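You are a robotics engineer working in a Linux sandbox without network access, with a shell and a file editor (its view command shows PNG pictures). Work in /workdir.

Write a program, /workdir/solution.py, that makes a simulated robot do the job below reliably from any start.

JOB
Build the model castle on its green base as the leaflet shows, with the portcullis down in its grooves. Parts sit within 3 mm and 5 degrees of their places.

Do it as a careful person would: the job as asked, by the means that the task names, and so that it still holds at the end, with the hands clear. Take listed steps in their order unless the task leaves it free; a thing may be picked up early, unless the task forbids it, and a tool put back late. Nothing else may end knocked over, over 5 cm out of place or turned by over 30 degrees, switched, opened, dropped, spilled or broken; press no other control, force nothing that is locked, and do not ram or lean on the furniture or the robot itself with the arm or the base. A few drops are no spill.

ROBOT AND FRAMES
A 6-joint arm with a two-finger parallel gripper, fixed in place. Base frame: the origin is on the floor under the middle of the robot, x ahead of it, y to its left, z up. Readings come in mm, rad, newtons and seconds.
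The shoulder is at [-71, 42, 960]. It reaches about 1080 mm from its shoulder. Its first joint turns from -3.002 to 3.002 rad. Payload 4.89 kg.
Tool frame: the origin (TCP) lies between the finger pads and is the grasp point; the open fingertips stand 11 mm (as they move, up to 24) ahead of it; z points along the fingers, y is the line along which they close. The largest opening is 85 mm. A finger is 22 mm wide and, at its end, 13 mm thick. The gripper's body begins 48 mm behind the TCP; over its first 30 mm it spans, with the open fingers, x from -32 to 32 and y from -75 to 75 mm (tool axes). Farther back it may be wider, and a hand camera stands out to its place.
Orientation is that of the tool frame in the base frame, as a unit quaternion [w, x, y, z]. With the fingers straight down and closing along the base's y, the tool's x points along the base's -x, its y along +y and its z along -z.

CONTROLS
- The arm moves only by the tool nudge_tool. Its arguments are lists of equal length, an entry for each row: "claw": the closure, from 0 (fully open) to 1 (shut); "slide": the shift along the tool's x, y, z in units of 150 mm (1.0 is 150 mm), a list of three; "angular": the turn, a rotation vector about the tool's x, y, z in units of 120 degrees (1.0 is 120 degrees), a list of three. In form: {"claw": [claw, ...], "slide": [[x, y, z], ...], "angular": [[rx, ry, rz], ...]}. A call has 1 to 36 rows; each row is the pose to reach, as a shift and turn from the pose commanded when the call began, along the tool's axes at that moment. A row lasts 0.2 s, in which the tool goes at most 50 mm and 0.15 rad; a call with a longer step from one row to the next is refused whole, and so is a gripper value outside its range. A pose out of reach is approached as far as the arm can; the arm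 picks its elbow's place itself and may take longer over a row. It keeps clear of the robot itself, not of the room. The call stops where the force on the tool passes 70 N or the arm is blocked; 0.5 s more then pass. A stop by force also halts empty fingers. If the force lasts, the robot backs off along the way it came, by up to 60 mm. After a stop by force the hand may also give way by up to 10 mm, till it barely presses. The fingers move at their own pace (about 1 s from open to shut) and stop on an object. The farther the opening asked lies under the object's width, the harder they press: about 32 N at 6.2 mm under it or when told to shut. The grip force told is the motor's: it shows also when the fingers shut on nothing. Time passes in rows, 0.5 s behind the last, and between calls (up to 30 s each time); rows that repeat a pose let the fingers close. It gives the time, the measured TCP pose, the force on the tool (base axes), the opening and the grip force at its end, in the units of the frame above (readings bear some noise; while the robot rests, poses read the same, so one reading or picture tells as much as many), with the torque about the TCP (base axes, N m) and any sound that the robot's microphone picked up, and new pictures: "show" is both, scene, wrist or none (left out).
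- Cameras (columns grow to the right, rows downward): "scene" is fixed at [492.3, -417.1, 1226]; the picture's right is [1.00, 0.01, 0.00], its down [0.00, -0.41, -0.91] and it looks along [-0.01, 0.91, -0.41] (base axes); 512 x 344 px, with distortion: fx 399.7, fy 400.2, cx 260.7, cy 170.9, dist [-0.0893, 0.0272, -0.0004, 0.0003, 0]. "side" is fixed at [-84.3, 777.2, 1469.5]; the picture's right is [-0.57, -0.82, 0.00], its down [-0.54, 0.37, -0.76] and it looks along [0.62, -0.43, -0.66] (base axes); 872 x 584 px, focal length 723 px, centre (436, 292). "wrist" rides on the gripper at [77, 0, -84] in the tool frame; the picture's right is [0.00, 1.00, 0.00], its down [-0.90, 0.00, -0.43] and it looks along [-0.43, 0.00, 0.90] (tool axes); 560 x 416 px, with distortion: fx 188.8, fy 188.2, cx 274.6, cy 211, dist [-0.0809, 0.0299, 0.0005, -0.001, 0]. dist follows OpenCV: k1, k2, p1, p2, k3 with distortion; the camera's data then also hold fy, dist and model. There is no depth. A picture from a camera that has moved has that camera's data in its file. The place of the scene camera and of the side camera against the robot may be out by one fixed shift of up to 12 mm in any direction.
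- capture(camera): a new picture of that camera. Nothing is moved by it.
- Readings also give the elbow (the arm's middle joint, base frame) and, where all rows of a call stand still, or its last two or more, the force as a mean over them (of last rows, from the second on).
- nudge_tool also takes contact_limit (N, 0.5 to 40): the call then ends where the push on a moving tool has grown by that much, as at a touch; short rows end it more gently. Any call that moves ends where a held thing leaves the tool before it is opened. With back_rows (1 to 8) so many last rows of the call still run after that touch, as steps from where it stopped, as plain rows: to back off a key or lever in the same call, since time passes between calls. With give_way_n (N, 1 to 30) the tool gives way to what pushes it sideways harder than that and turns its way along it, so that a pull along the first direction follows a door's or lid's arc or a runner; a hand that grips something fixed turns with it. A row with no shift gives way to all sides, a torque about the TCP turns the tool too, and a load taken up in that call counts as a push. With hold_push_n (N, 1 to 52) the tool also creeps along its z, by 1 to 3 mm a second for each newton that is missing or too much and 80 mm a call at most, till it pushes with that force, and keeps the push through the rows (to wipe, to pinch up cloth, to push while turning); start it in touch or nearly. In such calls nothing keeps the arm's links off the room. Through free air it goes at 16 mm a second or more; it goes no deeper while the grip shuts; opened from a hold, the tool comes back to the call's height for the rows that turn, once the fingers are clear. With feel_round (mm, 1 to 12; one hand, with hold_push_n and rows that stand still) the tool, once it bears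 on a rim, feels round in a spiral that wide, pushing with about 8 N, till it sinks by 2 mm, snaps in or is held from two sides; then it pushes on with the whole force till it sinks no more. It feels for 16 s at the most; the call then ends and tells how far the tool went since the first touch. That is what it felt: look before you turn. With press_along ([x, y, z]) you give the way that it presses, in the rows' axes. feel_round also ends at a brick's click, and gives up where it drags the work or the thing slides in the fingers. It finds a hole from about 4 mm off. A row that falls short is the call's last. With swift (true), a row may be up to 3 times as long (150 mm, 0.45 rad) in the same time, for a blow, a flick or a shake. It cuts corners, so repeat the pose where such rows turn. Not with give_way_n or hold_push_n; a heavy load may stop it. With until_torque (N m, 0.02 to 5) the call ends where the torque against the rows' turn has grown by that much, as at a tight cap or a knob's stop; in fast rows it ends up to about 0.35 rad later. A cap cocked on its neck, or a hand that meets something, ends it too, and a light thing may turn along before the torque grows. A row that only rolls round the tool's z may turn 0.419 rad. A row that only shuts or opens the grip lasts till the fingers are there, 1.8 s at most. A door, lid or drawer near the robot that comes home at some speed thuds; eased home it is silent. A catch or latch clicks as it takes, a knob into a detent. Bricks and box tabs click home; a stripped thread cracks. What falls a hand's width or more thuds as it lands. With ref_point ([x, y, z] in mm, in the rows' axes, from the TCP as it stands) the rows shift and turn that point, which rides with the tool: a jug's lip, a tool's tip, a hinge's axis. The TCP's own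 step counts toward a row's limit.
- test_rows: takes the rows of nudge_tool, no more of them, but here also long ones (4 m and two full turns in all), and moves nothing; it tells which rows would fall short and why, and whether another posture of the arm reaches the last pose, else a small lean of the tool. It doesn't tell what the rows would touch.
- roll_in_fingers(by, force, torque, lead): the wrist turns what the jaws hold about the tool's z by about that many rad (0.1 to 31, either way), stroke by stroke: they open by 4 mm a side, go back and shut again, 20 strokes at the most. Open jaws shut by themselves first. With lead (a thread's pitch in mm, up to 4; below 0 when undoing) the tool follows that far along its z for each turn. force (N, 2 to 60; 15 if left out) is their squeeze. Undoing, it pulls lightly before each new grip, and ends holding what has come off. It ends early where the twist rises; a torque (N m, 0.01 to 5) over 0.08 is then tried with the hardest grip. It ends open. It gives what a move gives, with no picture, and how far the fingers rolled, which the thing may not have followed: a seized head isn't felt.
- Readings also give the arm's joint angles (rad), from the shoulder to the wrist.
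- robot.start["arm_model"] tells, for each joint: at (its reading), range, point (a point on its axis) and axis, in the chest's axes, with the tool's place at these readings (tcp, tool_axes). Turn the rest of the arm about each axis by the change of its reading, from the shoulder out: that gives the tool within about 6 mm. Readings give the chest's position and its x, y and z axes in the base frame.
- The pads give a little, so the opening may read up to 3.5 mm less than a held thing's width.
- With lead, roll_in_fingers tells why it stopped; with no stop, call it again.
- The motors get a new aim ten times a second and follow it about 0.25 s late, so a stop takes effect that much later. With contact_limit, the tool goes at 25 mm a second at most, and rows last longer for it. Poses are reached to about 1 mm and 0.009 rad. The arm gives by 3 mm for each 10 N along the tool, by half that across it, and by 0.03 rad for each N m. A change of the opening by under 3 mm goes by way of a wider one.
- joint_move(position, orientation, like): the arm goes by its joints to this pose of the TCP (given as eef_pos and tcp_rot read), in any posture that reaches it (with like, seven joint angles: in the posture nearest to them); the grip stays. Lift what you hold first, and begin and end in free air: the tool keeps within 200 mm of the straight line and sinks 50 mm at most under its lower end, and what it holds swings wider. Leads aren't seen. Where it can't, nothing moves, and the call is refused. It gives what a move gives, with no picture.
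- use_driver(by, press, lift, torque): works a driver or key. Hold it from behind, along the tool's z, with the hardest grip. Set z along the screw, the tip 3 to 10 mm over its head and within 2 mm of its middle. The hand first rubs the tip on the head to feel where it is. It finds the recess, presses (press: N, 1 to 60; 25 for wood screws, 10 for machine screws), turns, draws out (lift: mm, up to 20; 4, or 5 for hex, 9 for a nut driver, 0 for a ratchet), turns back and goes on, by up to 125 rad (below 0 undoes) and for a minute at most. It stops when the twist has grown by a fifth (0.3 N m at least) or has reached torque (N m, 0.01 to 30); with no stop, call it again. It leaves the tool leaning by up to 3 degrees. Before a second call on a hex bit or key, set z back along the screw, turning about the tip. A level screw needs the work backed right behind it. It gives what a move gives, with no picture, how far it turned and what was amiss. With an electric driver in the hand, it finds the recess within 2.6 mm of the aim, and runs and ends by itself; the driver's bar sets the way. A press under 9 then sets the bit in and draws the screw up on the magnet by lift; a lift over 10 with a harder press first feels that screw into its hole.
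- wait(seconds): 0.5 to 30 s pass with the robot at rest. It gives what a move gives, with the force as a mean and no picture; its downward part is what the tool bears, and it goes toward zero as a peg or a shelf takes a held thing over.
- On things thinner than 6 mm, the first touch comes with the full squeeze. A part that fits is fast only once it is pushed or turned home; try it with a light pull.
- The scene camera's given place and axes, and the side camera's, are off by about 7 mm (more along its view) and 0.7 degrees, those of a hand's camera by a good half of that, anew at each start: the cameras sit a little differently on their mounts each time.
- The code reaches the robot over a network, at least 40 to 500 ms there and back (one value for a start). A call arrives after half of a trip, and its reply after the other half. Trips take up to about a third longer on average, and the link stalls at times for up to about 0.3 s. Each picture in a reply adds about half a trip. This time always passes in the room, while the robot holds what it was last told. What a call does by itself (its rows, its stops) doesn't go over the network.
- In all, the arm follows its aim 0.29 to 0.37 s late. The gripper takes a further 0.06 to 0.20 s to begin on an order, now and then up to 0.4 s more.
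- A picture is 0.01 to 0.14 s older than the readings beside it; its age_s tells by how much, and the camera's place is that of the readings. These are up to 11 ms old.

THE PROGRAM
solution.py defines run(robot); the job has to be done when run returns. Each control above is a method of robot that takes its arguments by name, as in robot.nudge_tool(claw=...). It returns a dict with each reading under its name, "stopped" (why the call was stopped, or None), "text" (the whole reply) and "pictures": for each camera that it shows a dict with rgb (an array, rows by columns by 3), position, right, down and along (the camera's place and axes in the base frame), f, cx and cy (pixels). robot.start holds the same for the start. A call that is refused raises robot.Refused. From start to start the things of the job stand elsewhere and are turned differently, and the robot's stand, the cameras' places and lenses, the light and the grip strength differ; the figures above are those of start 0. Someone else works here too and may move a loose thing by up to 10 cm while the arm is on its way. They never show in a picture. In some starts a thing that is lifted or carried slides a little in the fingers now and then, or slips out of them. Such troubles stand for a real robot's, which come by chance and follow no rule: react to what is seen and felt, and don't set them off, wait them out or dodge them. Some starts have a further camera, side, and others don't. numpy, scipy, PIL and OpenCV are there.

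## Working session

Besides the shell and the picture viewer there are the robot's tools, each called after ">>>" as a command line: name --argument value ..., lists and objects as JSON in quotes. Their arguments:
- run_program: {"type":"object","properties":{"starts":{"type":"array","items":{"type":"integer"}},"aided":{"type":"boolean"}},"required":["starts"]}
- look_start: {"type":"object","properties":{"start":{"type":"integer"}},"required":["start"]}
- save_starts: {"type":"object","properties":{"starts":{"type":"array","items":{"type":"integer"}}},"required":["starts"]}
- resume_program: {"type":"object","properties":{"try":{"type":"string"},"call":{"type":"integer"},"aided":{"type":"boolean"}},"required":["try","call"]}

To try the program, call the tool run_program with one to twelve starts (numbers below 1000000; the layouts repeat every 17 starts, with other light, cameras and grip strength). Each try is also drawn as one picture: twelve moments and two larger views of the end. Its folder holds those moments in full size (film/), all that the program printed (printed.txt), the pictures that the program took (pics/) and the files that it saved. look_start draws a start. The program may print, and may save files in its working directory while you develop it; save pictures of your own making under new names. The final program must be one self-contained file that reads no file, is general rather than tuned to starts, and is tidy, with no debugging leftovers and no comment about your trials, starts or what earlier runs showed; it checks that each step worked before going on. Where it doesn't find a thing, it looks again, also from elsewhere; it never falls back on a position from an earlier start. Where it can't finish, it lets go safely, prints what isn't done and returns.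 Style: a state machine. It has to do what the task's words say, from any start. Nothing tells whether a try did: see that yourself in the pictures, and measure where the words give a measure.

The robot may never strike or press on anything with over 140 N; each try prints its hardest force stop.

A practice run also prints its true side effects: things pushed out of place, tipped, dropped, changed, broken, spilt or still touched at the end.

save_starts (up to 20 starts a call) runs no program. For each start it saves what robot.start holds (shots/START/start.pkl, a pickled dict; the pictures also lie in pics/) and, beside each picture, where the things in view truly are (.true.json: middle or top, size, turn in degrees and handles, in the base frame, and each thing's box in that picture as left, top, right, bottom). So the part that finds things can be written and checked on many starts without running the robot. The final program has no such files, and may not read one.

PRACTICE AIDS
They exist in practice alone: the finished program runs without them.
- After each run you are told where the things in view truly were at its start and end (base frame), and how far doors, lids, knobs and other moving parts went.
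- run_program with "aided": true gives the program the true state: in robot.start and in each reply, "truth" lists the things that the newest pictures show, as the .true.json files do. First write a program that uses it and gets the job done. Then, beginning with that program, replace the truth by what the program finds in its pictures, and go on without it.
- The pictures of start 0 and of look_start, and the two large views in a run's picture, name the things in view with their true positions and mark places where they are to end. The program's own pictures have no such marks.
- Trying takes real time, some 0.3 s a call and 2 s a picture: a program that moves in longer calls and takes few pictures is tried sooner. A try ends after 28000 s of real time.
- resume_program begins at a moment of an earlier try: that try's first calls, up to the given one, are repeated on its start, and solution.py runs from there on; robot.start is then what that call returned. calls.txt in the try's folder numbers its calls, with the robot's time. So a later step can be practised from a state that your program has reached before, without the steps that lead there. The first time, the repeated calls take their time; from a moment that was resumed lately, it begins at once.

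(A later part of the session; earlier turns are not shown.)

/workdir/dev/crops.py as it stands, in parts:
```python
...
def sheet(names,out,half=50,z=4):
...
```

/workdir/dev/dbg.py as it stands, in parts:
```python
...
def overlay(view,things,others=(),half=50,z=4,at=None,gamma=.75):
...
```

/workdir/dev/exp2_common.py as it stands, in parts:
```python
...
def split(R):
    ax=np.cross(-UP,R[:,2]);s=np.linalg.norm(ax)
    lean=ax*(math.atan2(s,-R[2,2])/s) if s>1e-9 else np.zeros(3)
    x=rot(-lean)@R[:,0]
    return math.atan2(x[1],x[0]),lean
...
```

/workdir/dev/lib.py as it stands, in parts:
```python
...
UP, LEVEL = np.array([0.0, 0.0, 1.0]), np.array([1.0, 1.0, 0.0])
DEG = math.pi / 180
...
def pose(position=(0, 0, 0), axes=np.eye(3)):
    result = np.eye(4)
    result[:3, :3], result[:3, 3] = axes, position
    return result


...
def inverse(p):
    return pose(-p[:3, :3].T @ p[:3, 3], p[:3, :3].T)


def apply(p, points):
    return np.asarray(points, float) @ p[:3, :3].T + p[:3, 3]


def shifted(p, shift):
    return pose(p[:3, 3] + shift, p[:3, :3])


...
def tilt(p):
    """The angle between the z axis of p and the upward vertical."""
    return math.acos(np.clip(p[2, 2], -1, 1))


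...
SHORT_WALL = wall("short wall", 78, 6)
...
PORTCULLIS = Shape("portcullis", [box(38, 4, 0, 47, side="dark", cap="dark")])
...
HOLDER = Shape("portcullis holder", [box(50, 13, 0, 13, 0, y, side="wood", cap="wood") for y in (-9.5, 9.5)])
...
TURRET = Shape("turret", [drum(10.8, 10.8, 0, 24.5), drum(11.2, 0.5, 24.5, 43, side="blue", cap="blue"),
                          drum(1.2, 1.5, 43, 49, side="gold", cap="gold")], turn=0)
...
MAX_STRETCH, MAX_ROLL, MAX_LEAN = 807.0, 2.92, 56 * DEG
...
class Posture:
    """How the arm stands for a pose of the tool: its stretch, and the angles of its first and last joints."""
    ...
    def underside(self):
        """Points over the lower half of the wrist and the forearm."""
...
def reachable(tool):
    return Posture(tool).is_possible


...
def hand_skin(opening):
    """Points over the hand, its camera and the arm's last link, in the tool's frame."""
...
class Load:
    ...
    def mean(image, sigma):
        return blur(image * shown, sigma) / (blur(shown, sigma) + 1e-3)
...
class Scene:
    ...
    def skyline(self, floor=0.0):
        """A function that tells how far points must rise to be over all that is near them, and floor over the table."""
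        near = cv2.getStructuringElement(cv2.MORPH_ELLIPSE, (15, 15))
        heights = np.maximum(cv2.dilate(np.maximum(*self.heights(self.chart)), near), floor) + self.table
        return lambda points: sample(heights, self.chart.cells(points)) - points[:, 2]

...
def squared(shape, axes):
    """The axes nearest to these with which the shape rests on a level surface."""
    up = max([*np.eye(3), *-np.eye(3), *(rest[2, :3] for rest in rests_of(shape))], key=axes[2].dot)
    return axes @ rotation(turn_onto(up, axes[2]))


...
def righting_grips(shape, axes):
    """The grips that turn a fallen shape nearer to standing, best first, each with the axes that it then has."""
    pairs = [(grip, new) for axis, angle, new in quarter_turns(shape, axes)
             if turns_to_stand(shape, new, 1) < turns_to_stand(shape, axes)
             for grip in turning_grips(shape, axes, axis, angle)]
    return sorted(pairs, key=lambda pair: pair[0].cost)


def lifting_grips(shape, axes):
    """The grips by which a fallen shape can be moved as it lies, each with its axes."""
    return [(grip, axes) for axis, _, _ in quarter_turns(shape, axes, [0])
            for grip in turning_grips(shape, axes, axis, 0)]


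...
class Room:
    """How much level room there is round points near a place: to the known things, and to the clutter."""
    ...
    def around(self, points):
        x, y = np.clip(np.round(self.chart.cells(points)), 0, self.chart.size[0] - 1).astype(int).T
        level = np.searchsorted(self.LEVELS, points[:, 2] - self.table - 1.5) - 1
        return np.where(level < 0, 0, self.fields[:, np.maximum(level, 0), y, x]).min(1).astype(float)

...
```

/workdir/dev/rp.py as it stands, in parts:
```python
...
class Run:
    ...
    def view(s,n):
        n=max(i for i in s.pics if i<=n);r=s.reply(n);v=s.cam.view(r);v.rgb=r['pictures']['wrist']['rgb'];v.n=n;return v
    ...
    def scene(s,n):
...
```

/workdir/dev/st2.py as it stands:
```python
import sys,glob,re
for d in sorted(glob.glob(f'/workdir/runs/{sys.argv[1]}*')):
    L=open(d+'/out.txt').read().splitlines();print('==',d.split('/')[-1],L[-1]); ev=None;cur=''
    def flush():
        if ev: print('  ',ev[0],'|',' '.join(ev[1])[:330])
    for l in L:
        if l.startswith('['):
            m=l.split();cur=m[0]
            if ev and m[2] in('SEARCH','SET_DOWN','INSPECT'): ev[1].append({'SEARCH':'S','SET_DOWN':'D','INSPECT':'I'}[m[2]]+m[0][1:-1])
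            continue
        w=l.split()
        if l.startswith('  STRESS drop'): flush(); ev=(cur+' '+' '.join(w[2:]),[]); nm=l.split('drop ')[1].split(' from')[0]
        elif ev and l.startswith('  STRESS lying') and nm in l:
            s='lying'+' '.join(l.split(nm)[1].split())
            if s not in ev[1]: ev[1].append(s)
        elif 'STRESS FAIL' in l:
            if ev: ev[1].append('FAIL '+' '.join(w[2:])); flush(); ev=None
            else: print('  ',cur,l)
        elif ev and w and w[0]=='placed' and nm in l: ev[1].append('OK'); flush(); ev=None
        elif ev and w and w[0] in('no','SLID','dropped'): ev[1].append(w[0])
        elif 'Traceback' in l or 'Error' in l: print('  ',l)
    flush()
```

View /workdir/v/a.png

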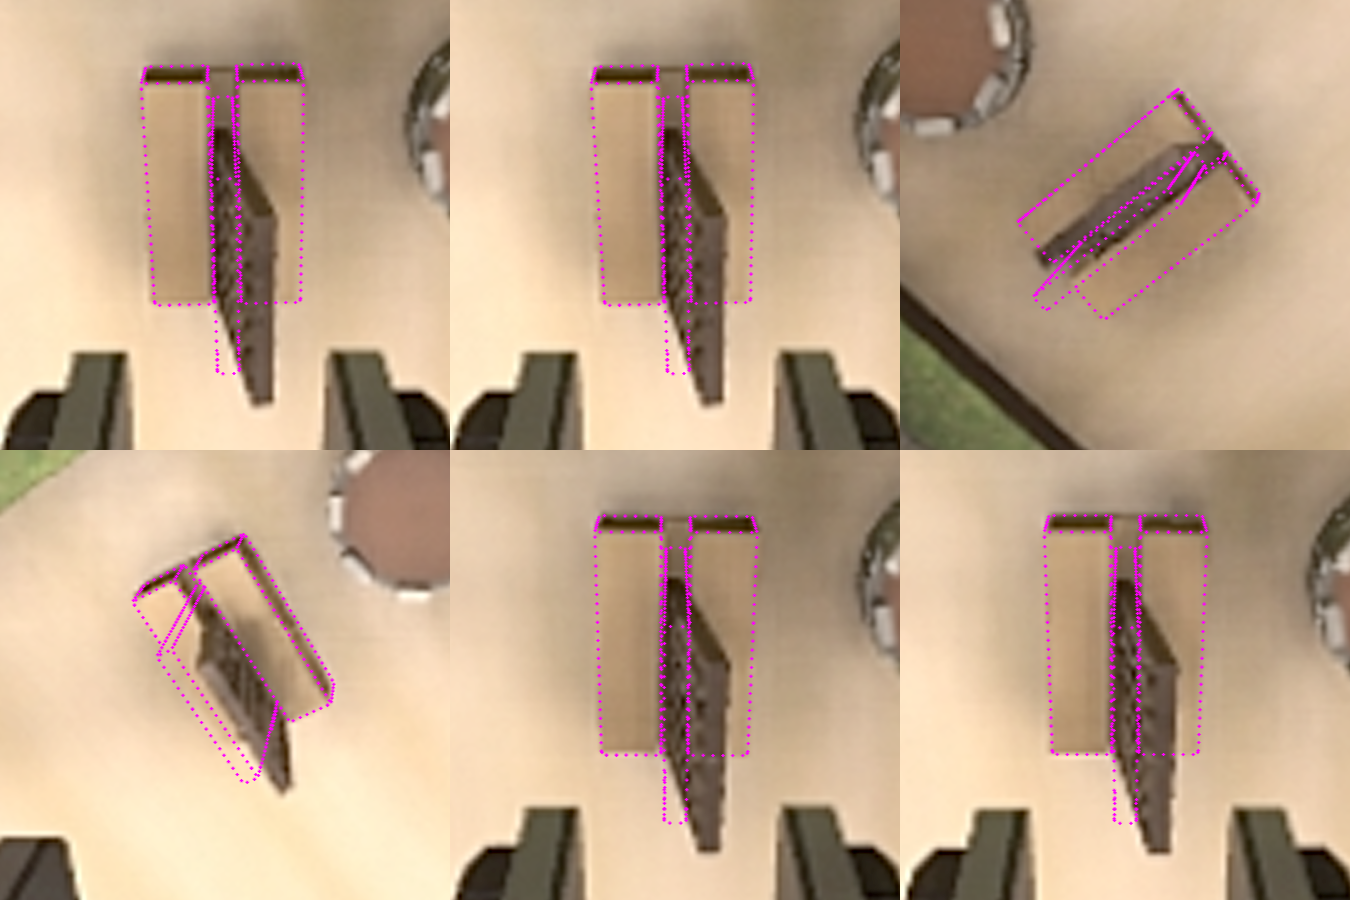

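```bash
cd /workdir/dev; grep -n -A32 "STRESS drop portcullis" ../runs/028_start244/out.txt | cut -c1-250; grep -n -A50 "STRESS drop portcullis" ../runs/028_start240/out.txt | cut -c1-250; grep -n -A16 "STRESS drop portcullis" ../runs/028_start243/out.txt | cut -c1-250
```

```text
531:  STRESS drop portcullis from [-159.   22.   39.]
532-  dropped portcullis [ 9.  6. 37.]
533-[903] 2569s SEARCH portcullis
534-  confirm portcullis [(96, -159, 22, 41, 109), (84, -159, 22, 41, 107), (91, -157, 22, 40, 99), (90, 5, 54, 37, 87), (90, 5, 54, 37, 87), (90, 5, 54, 37, 87), (0, -34, -152, 23, 45), (0, -34, -152, 23, 45), (0, -34, -152, 23, 45)]
535-  search [] 
536-  STRESS lying portcullis [-1.  -0.1 -0.1] [-159.   22.   41.]
537-[910] 2589s PLAN portcullis
538-  errand [-179.   34.   43.] cost 46.2 open 13 lean 44 NOTE detour
539-[910] 2589s APPROACH portcullis
540-  follow 0.73 3.3 5.4 col 0.77 bare 0.03
541-[912] 2627s GRASP portcullis
542-  follow 0.66 0.6 3.6 col 0.71 bare 0.0
543-  closed 4.3 4.0 [ 0.5 -0.3 -0. ] [-0.5  0.   0.2]
544-[920] 2638s LIFT portcullis
545-  in hand 0.86 [ 0.1 -0.1  0. ] [ 0.  -0.  -0.1] 27.6 like 1.00 0.00
546-[921] 2640s SET_DOWN portcullis
547-  set down at [-207.   36.   46.] 7.4
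548-  in hand 0.84 [ 0.  -0.2  0. ] [-0.  -0.1 -0.1] 28.0 like 1.00 0.00
549-  set down True [  1.5   0.7 -11.6]
550-  set down True [  0.6  -0.1 -11.2]
551-  set down True [ -0.1   0.9 -11.7]
552-  set down True [  0.6  -1.6 -11.4]
553-  set down True [ -0.3   0.5 -11.6]
554-[942] 2667s SET_DOWN portcullis
555-  set down at [-207.   37.   46.] 7.4
556-  set down True [  0.5  -0.4 -11.1]
557-  set down True [ -0.2   1.  -11.2]
558-  set down True [ -0.7  -0.5 -11.7]
559-  set down True [  0.6  -0.7 -11.4]
560-  set down True [  0.8   1.7 -11.9]
561-[961] 2687s SET_DOWN portcullis
562-  set down at [-207.   37.   46.] 7.4
563-  set down True [  0.4  -0.2 -10.6]
385:  STRESS drop portcullis from [-111.  -16.   86.]
386-  dropped portcullis [ 45. -96.  83.]
387-[521] 1642s SEARCH portcullis
388-  confirm portcullis [(66, -248, 4, 10, 296), (114, -248, 4, 10, 296), (114, -248, 4, 10, 296), (66, -248, 4, 10, 296), (66, -248, 4, 10, 296), (83, -251, 7, 6, 159), (97, -251, 7, 6, 158), (97, -251, 7, 6, 157), (83, -251, 7, 6, 157)]
389-  search [] 
390-  STRESS lying portcullis [0.  0.9 0.4] [-248.    4.   10.]
391-[527] 1660s PLAN portcullis
392-  errand [-266.   -6.    0.] cost 35.9 open 60 lean 21 NOTE detour
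393-[527] 1660s APPROACH portcullis
394-  follow 0.91 0.4 0.7 col 0.92 bare 0.02
395-[528] 1696s GRASP portcullis
396-  follow 0.87 0.0 0.1 col 0.92 bare 0.03
397-  closed 38.9 38.0 [-0.5  0.2  0.3] [0.2 0.1 0.4]
398-[537] 1712s LIFT portcullis
399-  in hand 0.89 [-0.  0. -0.] [-0.1  0.1  0.2] 21.2 like 0.39 0.24
400-[538] 1714s SET_DOWN portcullis
401-  set down at [-207.    1.   47.] 2.7
402-  SLID 0.91 [-1.1  0.1  1.6] [-0.  -0.9  0.5] 21.2 like 0.05 0.14
403-  set down True [ -0.2  -1.1 -10.4]
404-  set down True [  0.6  -0.5 -10.8]
405-  set down True [  0.4   0.  -10.8]
406-  set down True [ -0.7   0.6 -10.8]
407-  set down True [ -0.3   0.3 -10.5]
408-[557] 1746s SET_DOWN portcullis
409-  set down at [-207.    0.   48.] 2.7
410-  set down True [  0.2  -0.2 -10.6]
411-  set down True [  0.4   0.  -10.3]
412-  set down True [  0.3   0.2 -10.6]
413-  set down True [  0.8   0.5 -10.2]
414-  set down True [ -0.1   0.5 -10. ]
415-[576] 1772s SET_DOWN portcullis
416-  set down at [-207.    0.   48.] 2.7
417-  set down True [-0.3  0.2 -9.8]
418-  set down True [-0.6 -0.2 -9.7]
419-  set down True [-0.8 -0.5 -9.6]
420-  set down True [-0.3  0.2 -9.3]
421-  set down True [-0.6 -0.4 -8.5]
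422-[593] 1797s SET_DOWN portcullis
423-  set down at [-207.    0.   48.] 2.7
424-  set down True [ 0.6 -0.1 -8.7]
425-  set down True [ 0.5 -0.2 -7.8]
426-  set down True [ 0.3  0.1 -7.4]
427-[603] 1812s SEARCH portcullis
428-  confirm portcullis [(68, -208, 44, 9, 307), (112, -208, 44, 9, 306), (112, -208, 44, 9, 306), (112, -208, 44, 9, 305), (90, -211, 15, 5, 165), (90, -211, 15, 5, 165), (92, -211, 16, 13, 148), (86, -210, 14, 14, 141), (98, -209, 16, 12, 141)]
429-  search [] 
430-  STRESS lying portcullis [0. 0. 1.] [  0. -56.  41.]
431-[610] 1834s PLAN portcullis
432-  errand [  0. -56.  18.] cost inf open 0 lean 180 
433-  NOTE clearing None
434-[610] 1834s GIVE_UP portcullis
435-  STRESS FAIL portcullis I cannot get hold of the portcullis
348:  STRESS drop portcullis from [-102.  -20.   92.]
349-  dropped portcullis [ 19. -56.  88.]
350-[484] 1166s SEARCH portcullis
351-  confirm portcullis [(0, -105, -19, 41, 187), (0, -105, -19, 41, 187), (0, -105, -19, 41, 187), (90, -103, -23, 37, 112), (90, -103, -23, 37, 112), (90, -98, -25, 20, 97), (90, -98, -25, 20, 97), (90, -94, -21, 20, 96), (90, -94, -21, 20, 96)]
352-  search [] 
353-  STRESS lying turret [0. 1. 0.] [196. -30.  11.]
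354-  STRESS lying portcullis [0. 0. 1.] [-105.  -19.   41.]
355-[490] 1184s PLAN portcullis
356-  errand [-105.  -19.   18.] cost inf open 0 lean 180 
357-[490] 1184s SEARCH portcullis
358-  confirm portcullis [(0, -105, -19, 41, 161), (0, -105, -19, 41, 161), (0, -105, -19, 41, 161), (90, -93, -21, 20, 134), (90, -93, -21, 20, 134), (90, -97, -26, 20, 98), (90, -97, -26, 20, 98), (90, -41, 71, 20, 95), (90, -41, 71, 20, 95)]
359-  search [] 
360-  STRESS lying turret [0. 1. 0.] [196. -30.  11.]
361-  STRESS lying portcullis [0. 0. 1.] [-105.  -19.   41.]
362-[497] 1235s PLAN portcullis
363-  errand [-105.  -19.   18.] cost inf open 0 lean 180 
364-  NOTE clearing None
```

```bash
cd /workdir/dev; cat > t91.py <<'E'
from rp import *
ims=[]
def show(name,n,ns,at=None,half=45):
    R=Run(name); S=R.scene(n)
    H=[t for t in S.fixed if t.shape is HOLDER][0]
    P=[t for t in S.loose if t.shape is PORTCULLIS]
    print(name,n,[apply(inverse(S.base.pose),t.middle).round() for t in P+[H]],R.pics[R.pics.index(R.view(ns[0]).n):][:14])
    for k in ns:
        v=R.view(k); ims.append(cv2.putText(overlay(v,[H]+P,half=half,z=180/half,at=at if at is None else apply(S.base.pose,at)),name[-3:]+' '+str(v.n),(5,20),0,.7,(0,255,255),2))
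show('028_start244',910,(905,907,909,912),at=(-159,22,30))
show('028_start244',910,(920,921,927,941),at=(-207,37,20),half=110)
show('028_start240',527,(524,526,537,543),half=70)
show('028_start240',610,(605,607,609,610))
sheet(ims,4)
E
python3 t91.py
```

```text
028_start244 910 [array([-159.,   22.,   41.]), array([-183.,   35.,    6.])] [903, 906, 907, 908, 909, 910, 912, 917, 920, 921, 923]
028_start244 910 [array([-159.,   22.,   41.]), array([-183.,   35.,    6.])] [920, 921, 923]
028_start240 527 [array([-248.,    4.,   10.]), array([-210.,   23.,    6.])] [524, 525, 526, 527, 528, 533, 537, 538, 540, 606, 607, 608, 609, 610]
028_start240 610 [array([  0., -56.,  41.]), array([-210.,   23.,    6.])] [540, 606, 607, 608, 609, 610, 611, 616, 621, 622, 624, 628, 633, 634]
```

View /workdir/v/a.png

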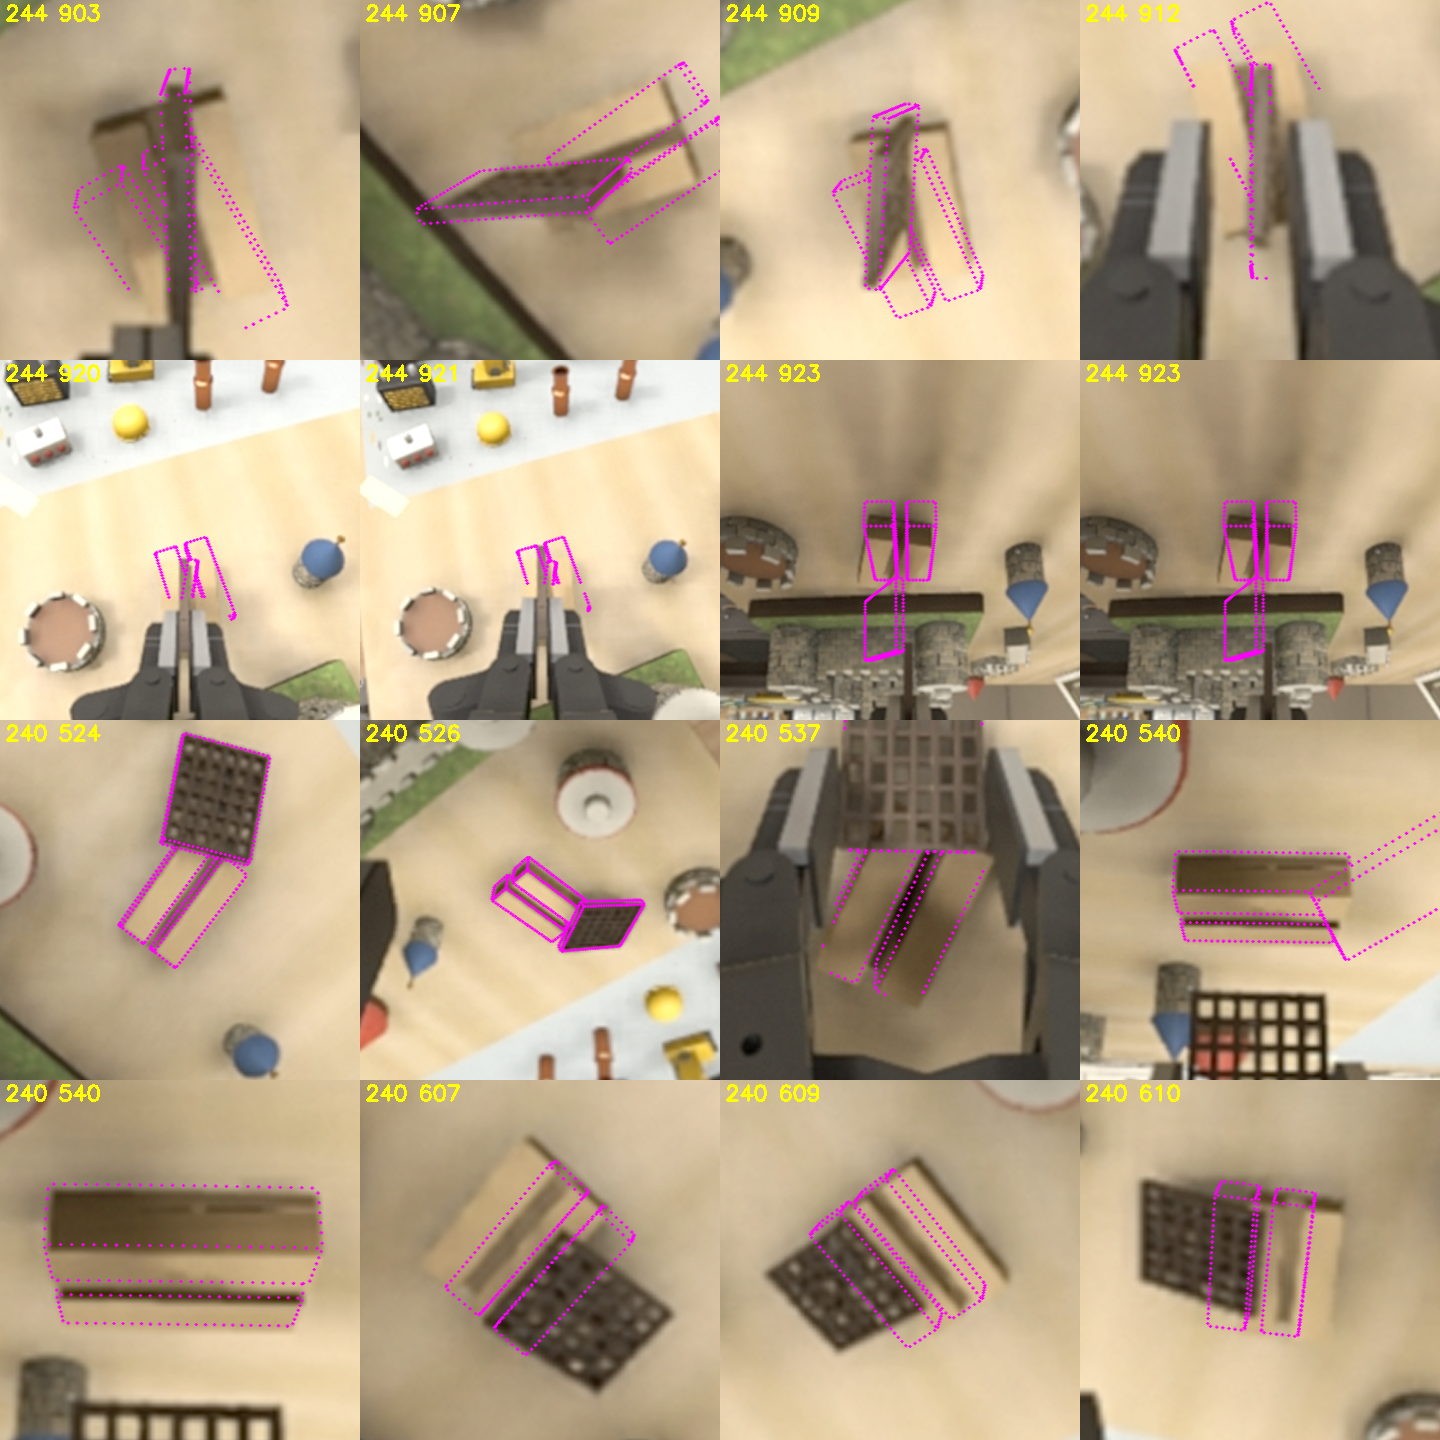

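```bash
cd /workdir/dev; grep -n -A42 "STRESS drop battlement" ../runs/028_start245/out.txt | cut -c1-270; grep -n -A36 "STRESS drop short wall" ../runs/028_start241/out.txt | cut -c1-250
```

```text
405:  STRESS drop battlement from [-85. -59. 106.]
406-  dropped battlement [ 85. -70. 106.]
407-[504] 1442s SEARCH battlement
408-  confirm battlement [(168, -86, -59, 71, 197), (169, -86, -59, 71, 196), (168, -85, -59, 71, 196), (167, -85, -59, 71, 189), (167, -85, -59, 71, 184), (167, -85, -59, 71, 184), (167, -85, -59, 71, 184), (167, -85, -59, 71, 184), (167, -85, -59, 71, 184)]
409-  search [('battlement', 1)] TRUTH round battlement [-344.  -21.   67.] tilt 0
410-[510] 1458s SEARCH battlement
411-  confirm battlement [(164, -84, -60, 72, 194), (163, -84, -60, 72, 191), (62, 321, -133, 28, 33), (62, 322, -134, 27, 32), (56, 385, -123, 30, 17), (56, 384, -122, 30, 17), (56, 385, -122, 30, 17), (61, 400, -121, 30, 17), (56, 385, -123, 30, 17)]
412-  search [('battlement', 1)] TRUTH round battlement [-344.  -21.   67.] tilt 0
413-[533] 1534s PLAN battlement
414-  errand [260. -39.   0.] cost 9.8 open 67 lean 0 
415-[533] 1534s APPROACH battlement
416-  follow 0.72 0.7 0.2 col 0.72 bare 0.01
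417-[534] 1569s GRASP battlement
418-  follow 0.73 0.1 0.2 col 0.72 bare 0.0
419-  closed 45.2 45 [0.6 0.3 0. ] [ 0.  -0.4 -0.8]
420-[546] 1587s LIFT battlement
421-  in hand 0.73 [-0.3 -0.2  0. ] [ 0.2  0.1 -0.1] 20.6 like 0.88 0.09
422-[547] 1589s CARRY battlement
423-  in hand 0.76 [ 0.2 -0.  -0. ] [ 0.1  0.8 -0.1] 21.2 like 0.65 0.07
424-  castle 0.75 [ 0.1 -0.4] -0.1
425-[549] 1607s SEAT battlement
426-  NOTE blocked
427-  in hand 0.72 [-0.1 -0.  -0. ] [ 0.   1.1 -0. ] 20.4 like 0.57 0.07
428-  castle 0.77 [0.1 0.3] -0.0
429-[553] 1614s CARRY battlement
430-  in hand 0.76 [ 0.4 -0.1 -0. ] [ 0.1  2.1 -0. ] 20.5 like 0.60 0.08
431-  castle 0.75 [-0.4 -0.2] -0.1
432-[554] 1616s SEAT battlement
433-  NOTE blocked
434-  in hand 0.71 [ 0. -0. -0.] [0.  2.1 0. ] 20.5 like 0.50 0.17
435-  castle 0.76 [0.3 0.1] 0.1
436-[558] 1622s SET_DOWN battlement
437-  set down at [-175.   62.   25.] 35.1
438-  in hand 0.73 [ 0.   0.1 -0. ] [-0.   1.9 -0.2] 20.8 like 0.45 0.16
439-  set down True [-0.6  0.8  0.2]
440-[565] 1641s SEARCH battlement
441-  confirm battlement [(0, -173, 61, 10, 387), (0, -173, 61, 10, 387), (0, -173, 61, 10, 387), (0, -173, 61, 10, 387), (0, -173, 61, 10, 387), (0, -173, 61, 10, 387), (0, -173, 61, 10, 386), (0, -173, 61, 10, 386), (0, -173, 61, 10, 386)]
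442-  search [('battlement', 1)] TRUTH round battlement [  89. -121.   67.] tilt 0
443-[572] 1658s SEARCH battlement
444-  confirm battlement [(164, -85, -59, 72, 197), (164, -85, -59, 72, 197), (164, -85, -59, 72, 196), (164, -85, -59, 72, 195), (164, -85, -60, 72, 193), (164, -85, -59, 72, 189), (163, -85, -59, 72, 188), (163, -85, -59, 72, 188), (163, -85, -59, 72, 188)]
445-  search [('battlement', 1)] TRUTH round battlement [  89. -121.   67.] tilt 0
446-[595] 1741s PLAN battlement
447-  errand [-173.   61.    0.] cost 7.4 open 67 lean 0 
211:  STRESS drop short wall from [141.  -5.  80.]
212-  dropped short wall [-58.  86.  80.]
213-[284] 696s SEARCH short wall
214-  confirm short wall [(72, 126, -22, 21, 439), (72, 126, -22, 21, 439), (72, 126, -22, 21, 439), (72, 126, -22, 21, 439), (105, 126, -22, 21, 254), (105, 126, -22, 21, 254), (105, 126, -22, 21, 254), (105, 126, -22, 21, 254), (104, 126, -22, 21, 
215-  search [] TRUTH short castle wall [-0. -0. -1.] tilt 71
216-  STRESS lying short wall [-0.2  0.9  0.3] [126. -22.  21.]
217-[290] 715s PLAN short wall
218-  errand [-292.   21.    0.] cost 11.4 open 36 lean 8 
219-[290] 715s APPROACH short wall
220-  follow 0.7 0.3 0.2 col 0.89 bare 0.0
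221-[291] 750s GRASP short wall
222-  follow 0.72 0.2 0.1 col 0.89 bare 0.01
223-  closed 14.2 14 [ 0.3 -0.1  0.7] [ 0.5  0.4 -1.3]
224-[300] 762s LIFT short wall
225-  in hand 0.81 [-0.7 -0.   0. ] [ 0.  -0.9  0.1] 19.8 like 0.91 0.23
226-[301] 764s CARRY short wall
227-  in hand 0.74 [-0.3 -0.2  0. ] [ 0.3 -0.6 -0.1] 19.6 like 0.82 0.20
228-  castle 0.82 [-0.5 -0.1] 0.1
229-[303] 775s SEAT short wall
230-  in hand 0.68 [-0.8  0.1  0. ] [-0.  -1.2  0.2] 20.0 like 0.64 0.19
231-  castle 0.84 [-0.2 -0.1] 0.1
232-  over [-0.  -0.3  9. ] None
233-  press [0.2 0.8 4.6] [ 1.4  3.3 -3.2] stop
234-  press [0.2 0.7 0.4] [-0.5  0.7  0.1] stop
235-[314] 789s RELEASE short wall
236-  castle 0.81 [ 0. -0.] 0.0
237-  TRUTH short castle wall [-0. -0. -1.] tilt 71
238-  placed short wall 0.74 [0.2 0.1 0.1] 0.4
239-[318] 795s PLAN short wall
240-  errand [142. -10.  15.] cost inf open 0 lean 180 
241-[318] 795s SEARCH short wall
242-  confirm short wall [(72, 126, -22, 21, 391), (72, 126, -22, 21, 389), (71, 126, -22, 21, 389), (71, 126, -22, 21, 388), (71, 126, -22, 21, 388), (91, 125, -21, 20, 175), (92, 125, -21, 19, 174), (92, 125, -21, 19, 174), (92, 125, -21, 19, 173)]
243-  search [] TRUTH short castle wall [-0. -0. -0.] tilt 71
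244-  STRESS lying short wall [-0.2  0.9  0.3] [126. -22.  21.]
245-[324] 816s PLAN short wall
246-  errand [142. -10.  14.] cost inf open 0 lean 180 
247-[324] 816s SEARCH short wall
```

```bash
cd /workdir/dev; cat > t92.py <<'E'
from rp import *
def why(room,tool,width):
    arm=Posture(tool)
    if not arm.is_possible: return 'posture'
    if not reachable(shifted(tool,UP*70)): return 'up'
    if -tool[2,2]<=math.cos(MAX_LEAN): return 'lean'
    if room.skyline(arm.underside()).max()>0: return 'arm'
    op=min(85,round(width+4)); pts=apply(tool,hand_skin(op)); k=room.around(pts)[0]
    if k>1.4: return f'OK {k:.1f}'
    bad=[p for p,q in zip(hand_skin(op),pts) if room.around(q[None])[0]<=1.4]
    return f'room {len(bad)} {np.mean(bad,0).round()} low {pts[:,2].min()-room.table:.1f}'
ims=[]
for name,n,shape in (('028_start241',290,SHORT_WALL),('028_start241',324,SHORT_WALL),('028_start243',490,PORTCULLIS),('028_start242',974,TURRET)):
    R=Run(name);S=R.scene(n)
    P=max((t for t in S.loose if t.shape is shape),key=lambda t:tilt(t.pose)+t.bottom)
    room=Room(S,P.middle,without=P); axes=squared(shape,P.pose[:3,:3]); print(name,n,(S.base.pose[:3,:3].T@P.pose[:3,:3]).round(2))
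    for tag,G in (('right',righting_grips(shape,axes)),('lift',lifting_grips(shape,axes))):
        res=[why(room,P.pose@g.tool,g.width) for g,_ in G]
        print(tag,Counter((round(g.width),r.split()[0]) for (g,_),r in zip(G,res)))
        for (g,_),r in sorted(zip(G,res),key=lambda x:int(x[1].split()[1]) if x[1][:4]=='room' else 0 if x[1][:2]=='OK' else 999)[:4]: print('    ',g.width,round(180-tilt(P.pose@g.tool)/DEG),r)
    for k in (n-3,n-1): ims.append(overlay(R.view(k),[P],half=70,z=2.5))
sheet(ims,4)
E
python3 t92.py
```

```text
028_start241 290 [[ 0.5   0.37 -0.78]
 [-0.84 -0.01 -0.54]
 [-0.21  0.93  0.31]]
right Counter({(78, 'room'): 6})
     78.0 23 room 2 [ 32.   0. -56.] low 7.8
     78.0 23 room 2 [ 32.   0. -56.] low 9.0
     78.0 29 room 4 [-32.  12. -56.] low 9.6
     78.0 29 room 5 [-32.   9. -56.] low 8.8
lift Counter({(42, 'room'): 22, (78, 'OK'): 13, (78, 'room'): 9, (78, 'posture'): 4, (78, 'lean'): 3})
     78.0 40 OK 1.5
     78.0 40 OK 4.8
     78.0 40 OK 3.0
     78.0 22 OK 11.4Traceback (most recent call last):
  File "/workdir/dev/t92.py", line 15, in <module>
    P=max((t for t in S.loose if t.shape is shape),key=lambda t:tilt(t.pose)+t.bottom)
ValueError: max() iterable argument is empty
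```

View /workdir/v/a.png

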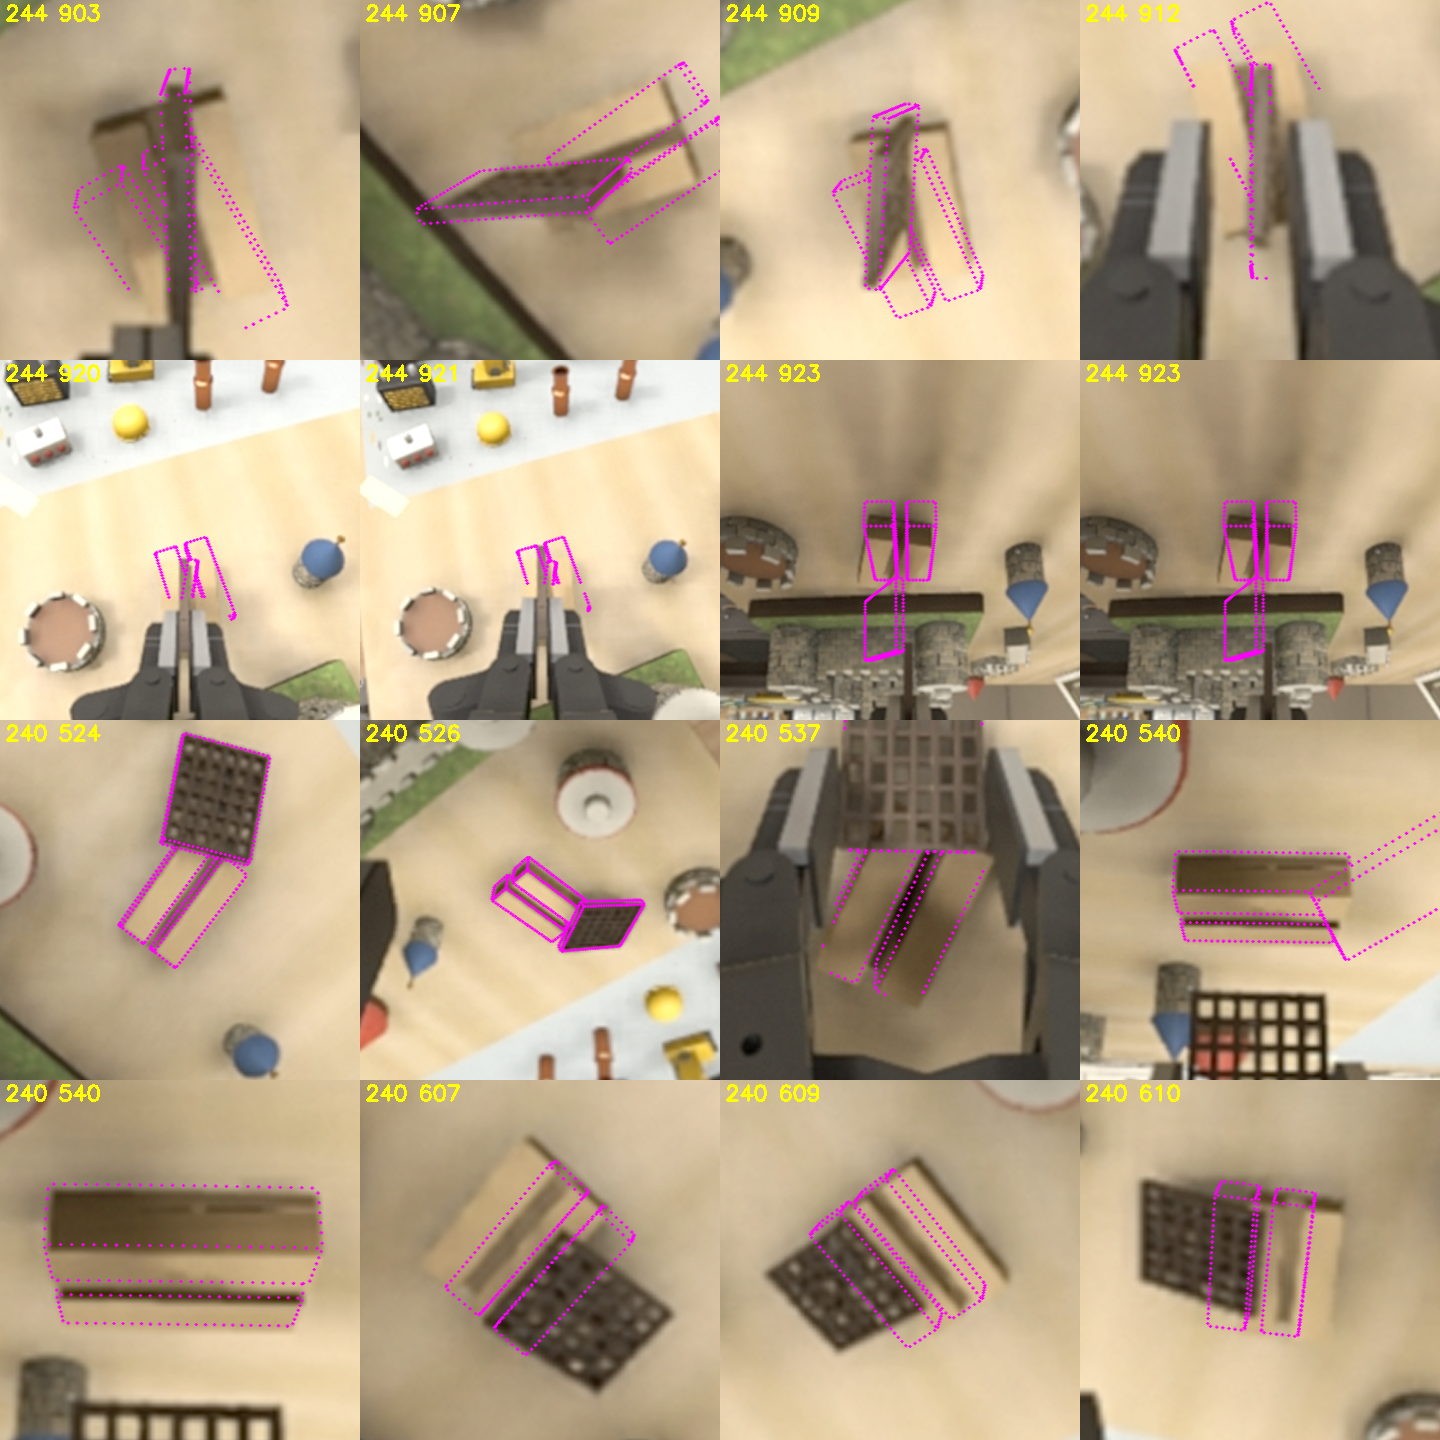

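```bash
cd /workdir/dev; sed -i "s/R=Run(name);S=R.scene(n)/R=Run(name);x=[y for y in R.snaps if y['n']==n and y['state']=='PLAN'][0];R.snap=lambda n:x;S=R.scene(n)/; s/('028_start241',290,SHORT_WALL),//" t92.py; python3 t92.py
```

```text
028_start241 324 [[ 0.49  0.38 -0.78]
 [-0.84 -0.01 -0.54]
 [-0.21  0.93  0.31]]
right Counter({(78, 'room'): 6})
     78.0 23 room 2 [ 32.   0. -56.] low 7.0
     78.0 23 room 2 [ 32.   0. -56.] low 8.2
     78.0 29 room 4 [-32.  12. -56.] low 8.9
     78.0 29 room 5 [-32.   9. -56.] low 8.0
lift Counter({(42, 'room'): 22, (78, 'room'): 12, (78, 'OK'): 10, (78, 'posture'): 4, (78, 'lean'): 3})
     78.0 40 OK 1.5
     78.0 22 OK 11.4
     78.0 22 OK 12.6
     78.0 12 OK 15.3
028_start243 490 [[-0.18 -0.98  0.  ]
 [ 0.98 -0.18  0.  ]
 [ 0.    0.    1.  ]]
right Counter()
lift Counter({(38, 'room'): 42, (4, 'posture'): 42, (4, 'room'): 42})
     4.0 40 room 13 [ -4. -16.  20.] low 47.2
     4.0 20 room 14 [  0. -16.  23.] low 48.8
     4.0 20 room 14 [ -0. -16.  22.] low 48.6
     4.0 0 room 15 [  0. -16.  22.] low 51.7
028_start242 974 [[-0.75  0.   -0.66]
 [-0.66 -0.    0.75]
 [ 0.    1.    0.  ]]
right Counter({(23, 'room'): 6})
     22.52833333333333 38 room 188 [ 1. 11. -6.] low 19.7
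     22.52833333333333 45 room 231 [  0.  14. -12.] low 20.3
     22.52833333333333 52 room 250 [ -0.  13. -13.] low 19.9
     22.52833333333333 45 room 257 [  0. -15. -13.] low 20.0
lift Counter({(23, 'room'): 34})
     22.52833333333333 40 room 131 [  4.  -9. -14.] low 19.7
     22.52833333333333 20 room 142 [  1.   4. -13.] low 20.2
     22.52833333333333 20 room 143 [ -1.  -5. -13.] low 20.1
     22.52833333333333 40 room 153 [ -2.   6. -12.] low 19.7
```

View /workdir/v/a.png

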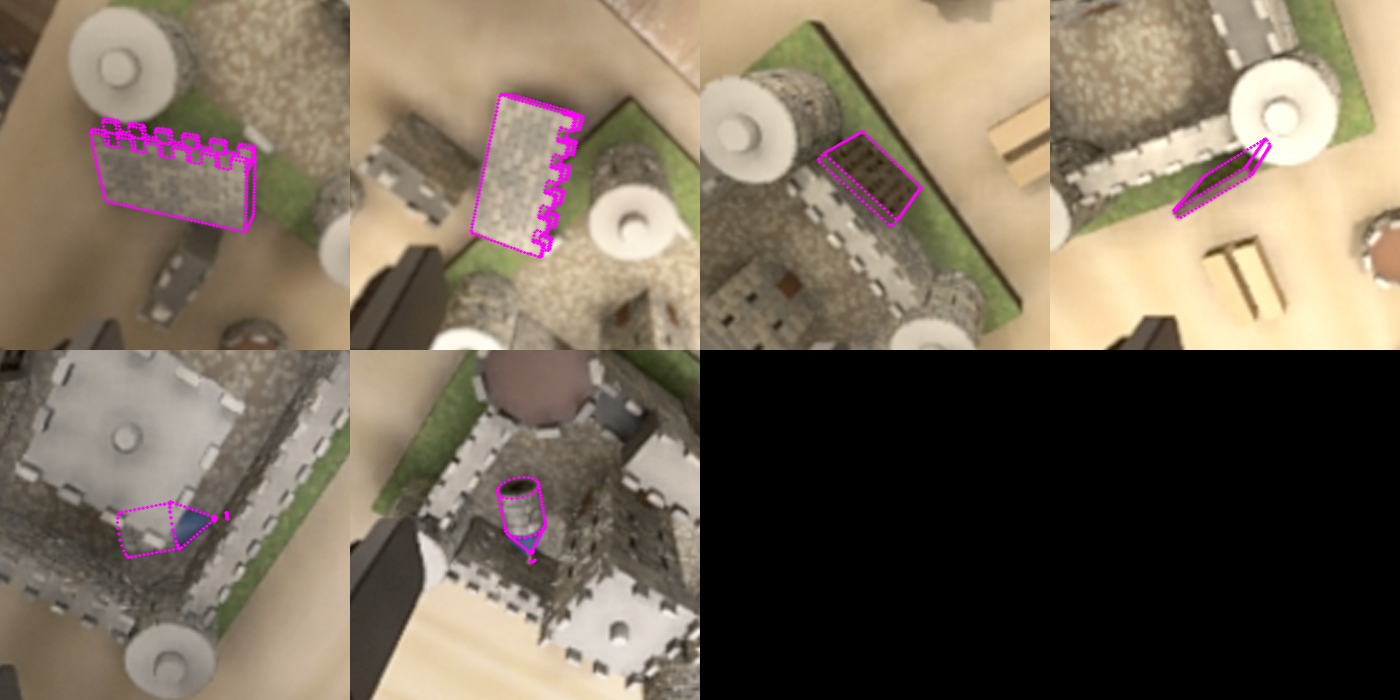

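```bash
cd /workdir/dev; cat stress5.py; python3 st2.py 027 | cut -c1-200
```

```text
import random
_B=Builder
class Builder(_B):
    """practice only: lets the portcullis fall again and again"""
    drops=0
    def survey(self):
        nxt=_B.survey(self); sc=self.scene; s=sc.slots[10]; s.on=(); sc.slots=[s]+[x for x in sc.slots if x is not s]
        self.rng=random.Random(int(abs(self.base.pose[0,3])*1000)); return nxt
    def carry(self):
        arm=self.arm; log('  STRESS holding',self.drops,self.load.width); self.drops+=1; self.visits.clear()
        if self.drops>3: self.set_down(); return State.DONE
        sc=self.scene; room=distance_to((np.maximum(*sc.heights(sc.chart))>1)|(sc.table_top==0),sc.chart); P=sc.chart.places(sc.chart.all_cells())
        ok=np.argwhere((room>22)&(np.linalg.norm((P-sc.holder.middle)*LEVEL,axis=2)<130)); y,x=ok[self.rng.randrange(len(ok))]
        self.travel(shifted(arm.pose,(P[y,x]-arm.pose[:3,3])*LEVEL))
        p=self.load.part; log('  STRESS drop',p.shape.name,'from',apply(inverse(self.base.pose),p.pose[:3,3]).round())
        arm.claw=claw_for(arm.opening+8); step=4*unit(np.array([self.rng.gauss(0,1),self.rng.gauss(0,1),0]))
        arm.send([shifted(arm.pose,step*i) for i in (1,2,3)]); arm.set_opening(0)
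        return self.check_load(self.camera.look()) or State.SET_DOWN
    def search(self):
        nxt=_B.search(self)
        for p in self.scene.loose:
            if p.shape is PORTCULLIS: log('  STRESS lying',p.shape.name,p.pose[2,:3].round(1),apply(inverse(self.base.pose),p.middle).round())
        return nxt
== 027_start230 cpu 246 calls 158
   [43] portcullis from [-155. 127. 57.] | dropped S48 lying[0. 1. 0.] [-173. 116. 2.] D65 S71 lying[0. 1. 0.] [172. 82. 2.] D88 S94 lying[0. 0. 1.] [-169. 2. 26.]
   [111] portcullis from [-145. -66. 41.] | dropped S116 lying[0. 0. 1.] [-144. -66. 24.]
   [131] portcullis from [-122. 120. 46.] | dropped S136 lying[0. 0. 1.] [-121. 119. 24.]
== 027_start231 cpu 323 calls 213
   [42] portcullis from [-169. -41. 57.] | dropped S47 lying[0. 0. 1.] [-169. -42. 24.]
   [66] portcullis from [-278. 25. 23.] | dropped S71 lying[0. 0. 1.] [-278. 25. 24.]
   [92] portcullis from [-155. 15. 36.] | dropped S97 lying[0. 1. 0.] [-147. 16. 2.] S104 D125 S130 lying[0. 1. 0.] [-147. 17. 2.] D149 S159 lying[0. 1. 0.] [167. 8. 2.] D176 SLID S188 lying[0. 0. 1.]
== 027_start232 cpu 405 calls 250
   [43] portcullis from [-230. 99. 26.] | dropped S48 lying[0. 1. 0.] [-210. 135. 2.] D66 S73 lying[0. 1. 0.] [-196. 90. 2.] D94 S101 lying[0. 1. 0.] [-204. 95. 2.] D120 S126 lying[0. 0. 1.] [-185. 17
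   [143] portcullis from [-149. 35. 22.] | dropped S148 lying[0. 1. 0.] [-143. 14. 2.] D166 S172 lying[0. 1. 0.] [-203. 97. 2.] D191 SLID S205 lying[0. 0. 1.] [-214. 8. 26.]
   [223] portcullis from [-234. 88. 27.] | dropped S228 lying[0. 0. 1.] [-234. 88. 24.]
== 027_start233 cpu 214 calls 117
   [44] portcullis from [-235. 64. 26.] | dropped S49 lying[0. 0. 1.] [-234. 64. 24.]
   [66] portcullis from [-200. 49. 25.] | dropped S71 lying[0. 0. 1.] [-200. 49. 24.]
   [89] portcullis from [-214. 1. 26.] | dropped S94 lying[0. 0. 1.] [-214. -2. 24.]
```

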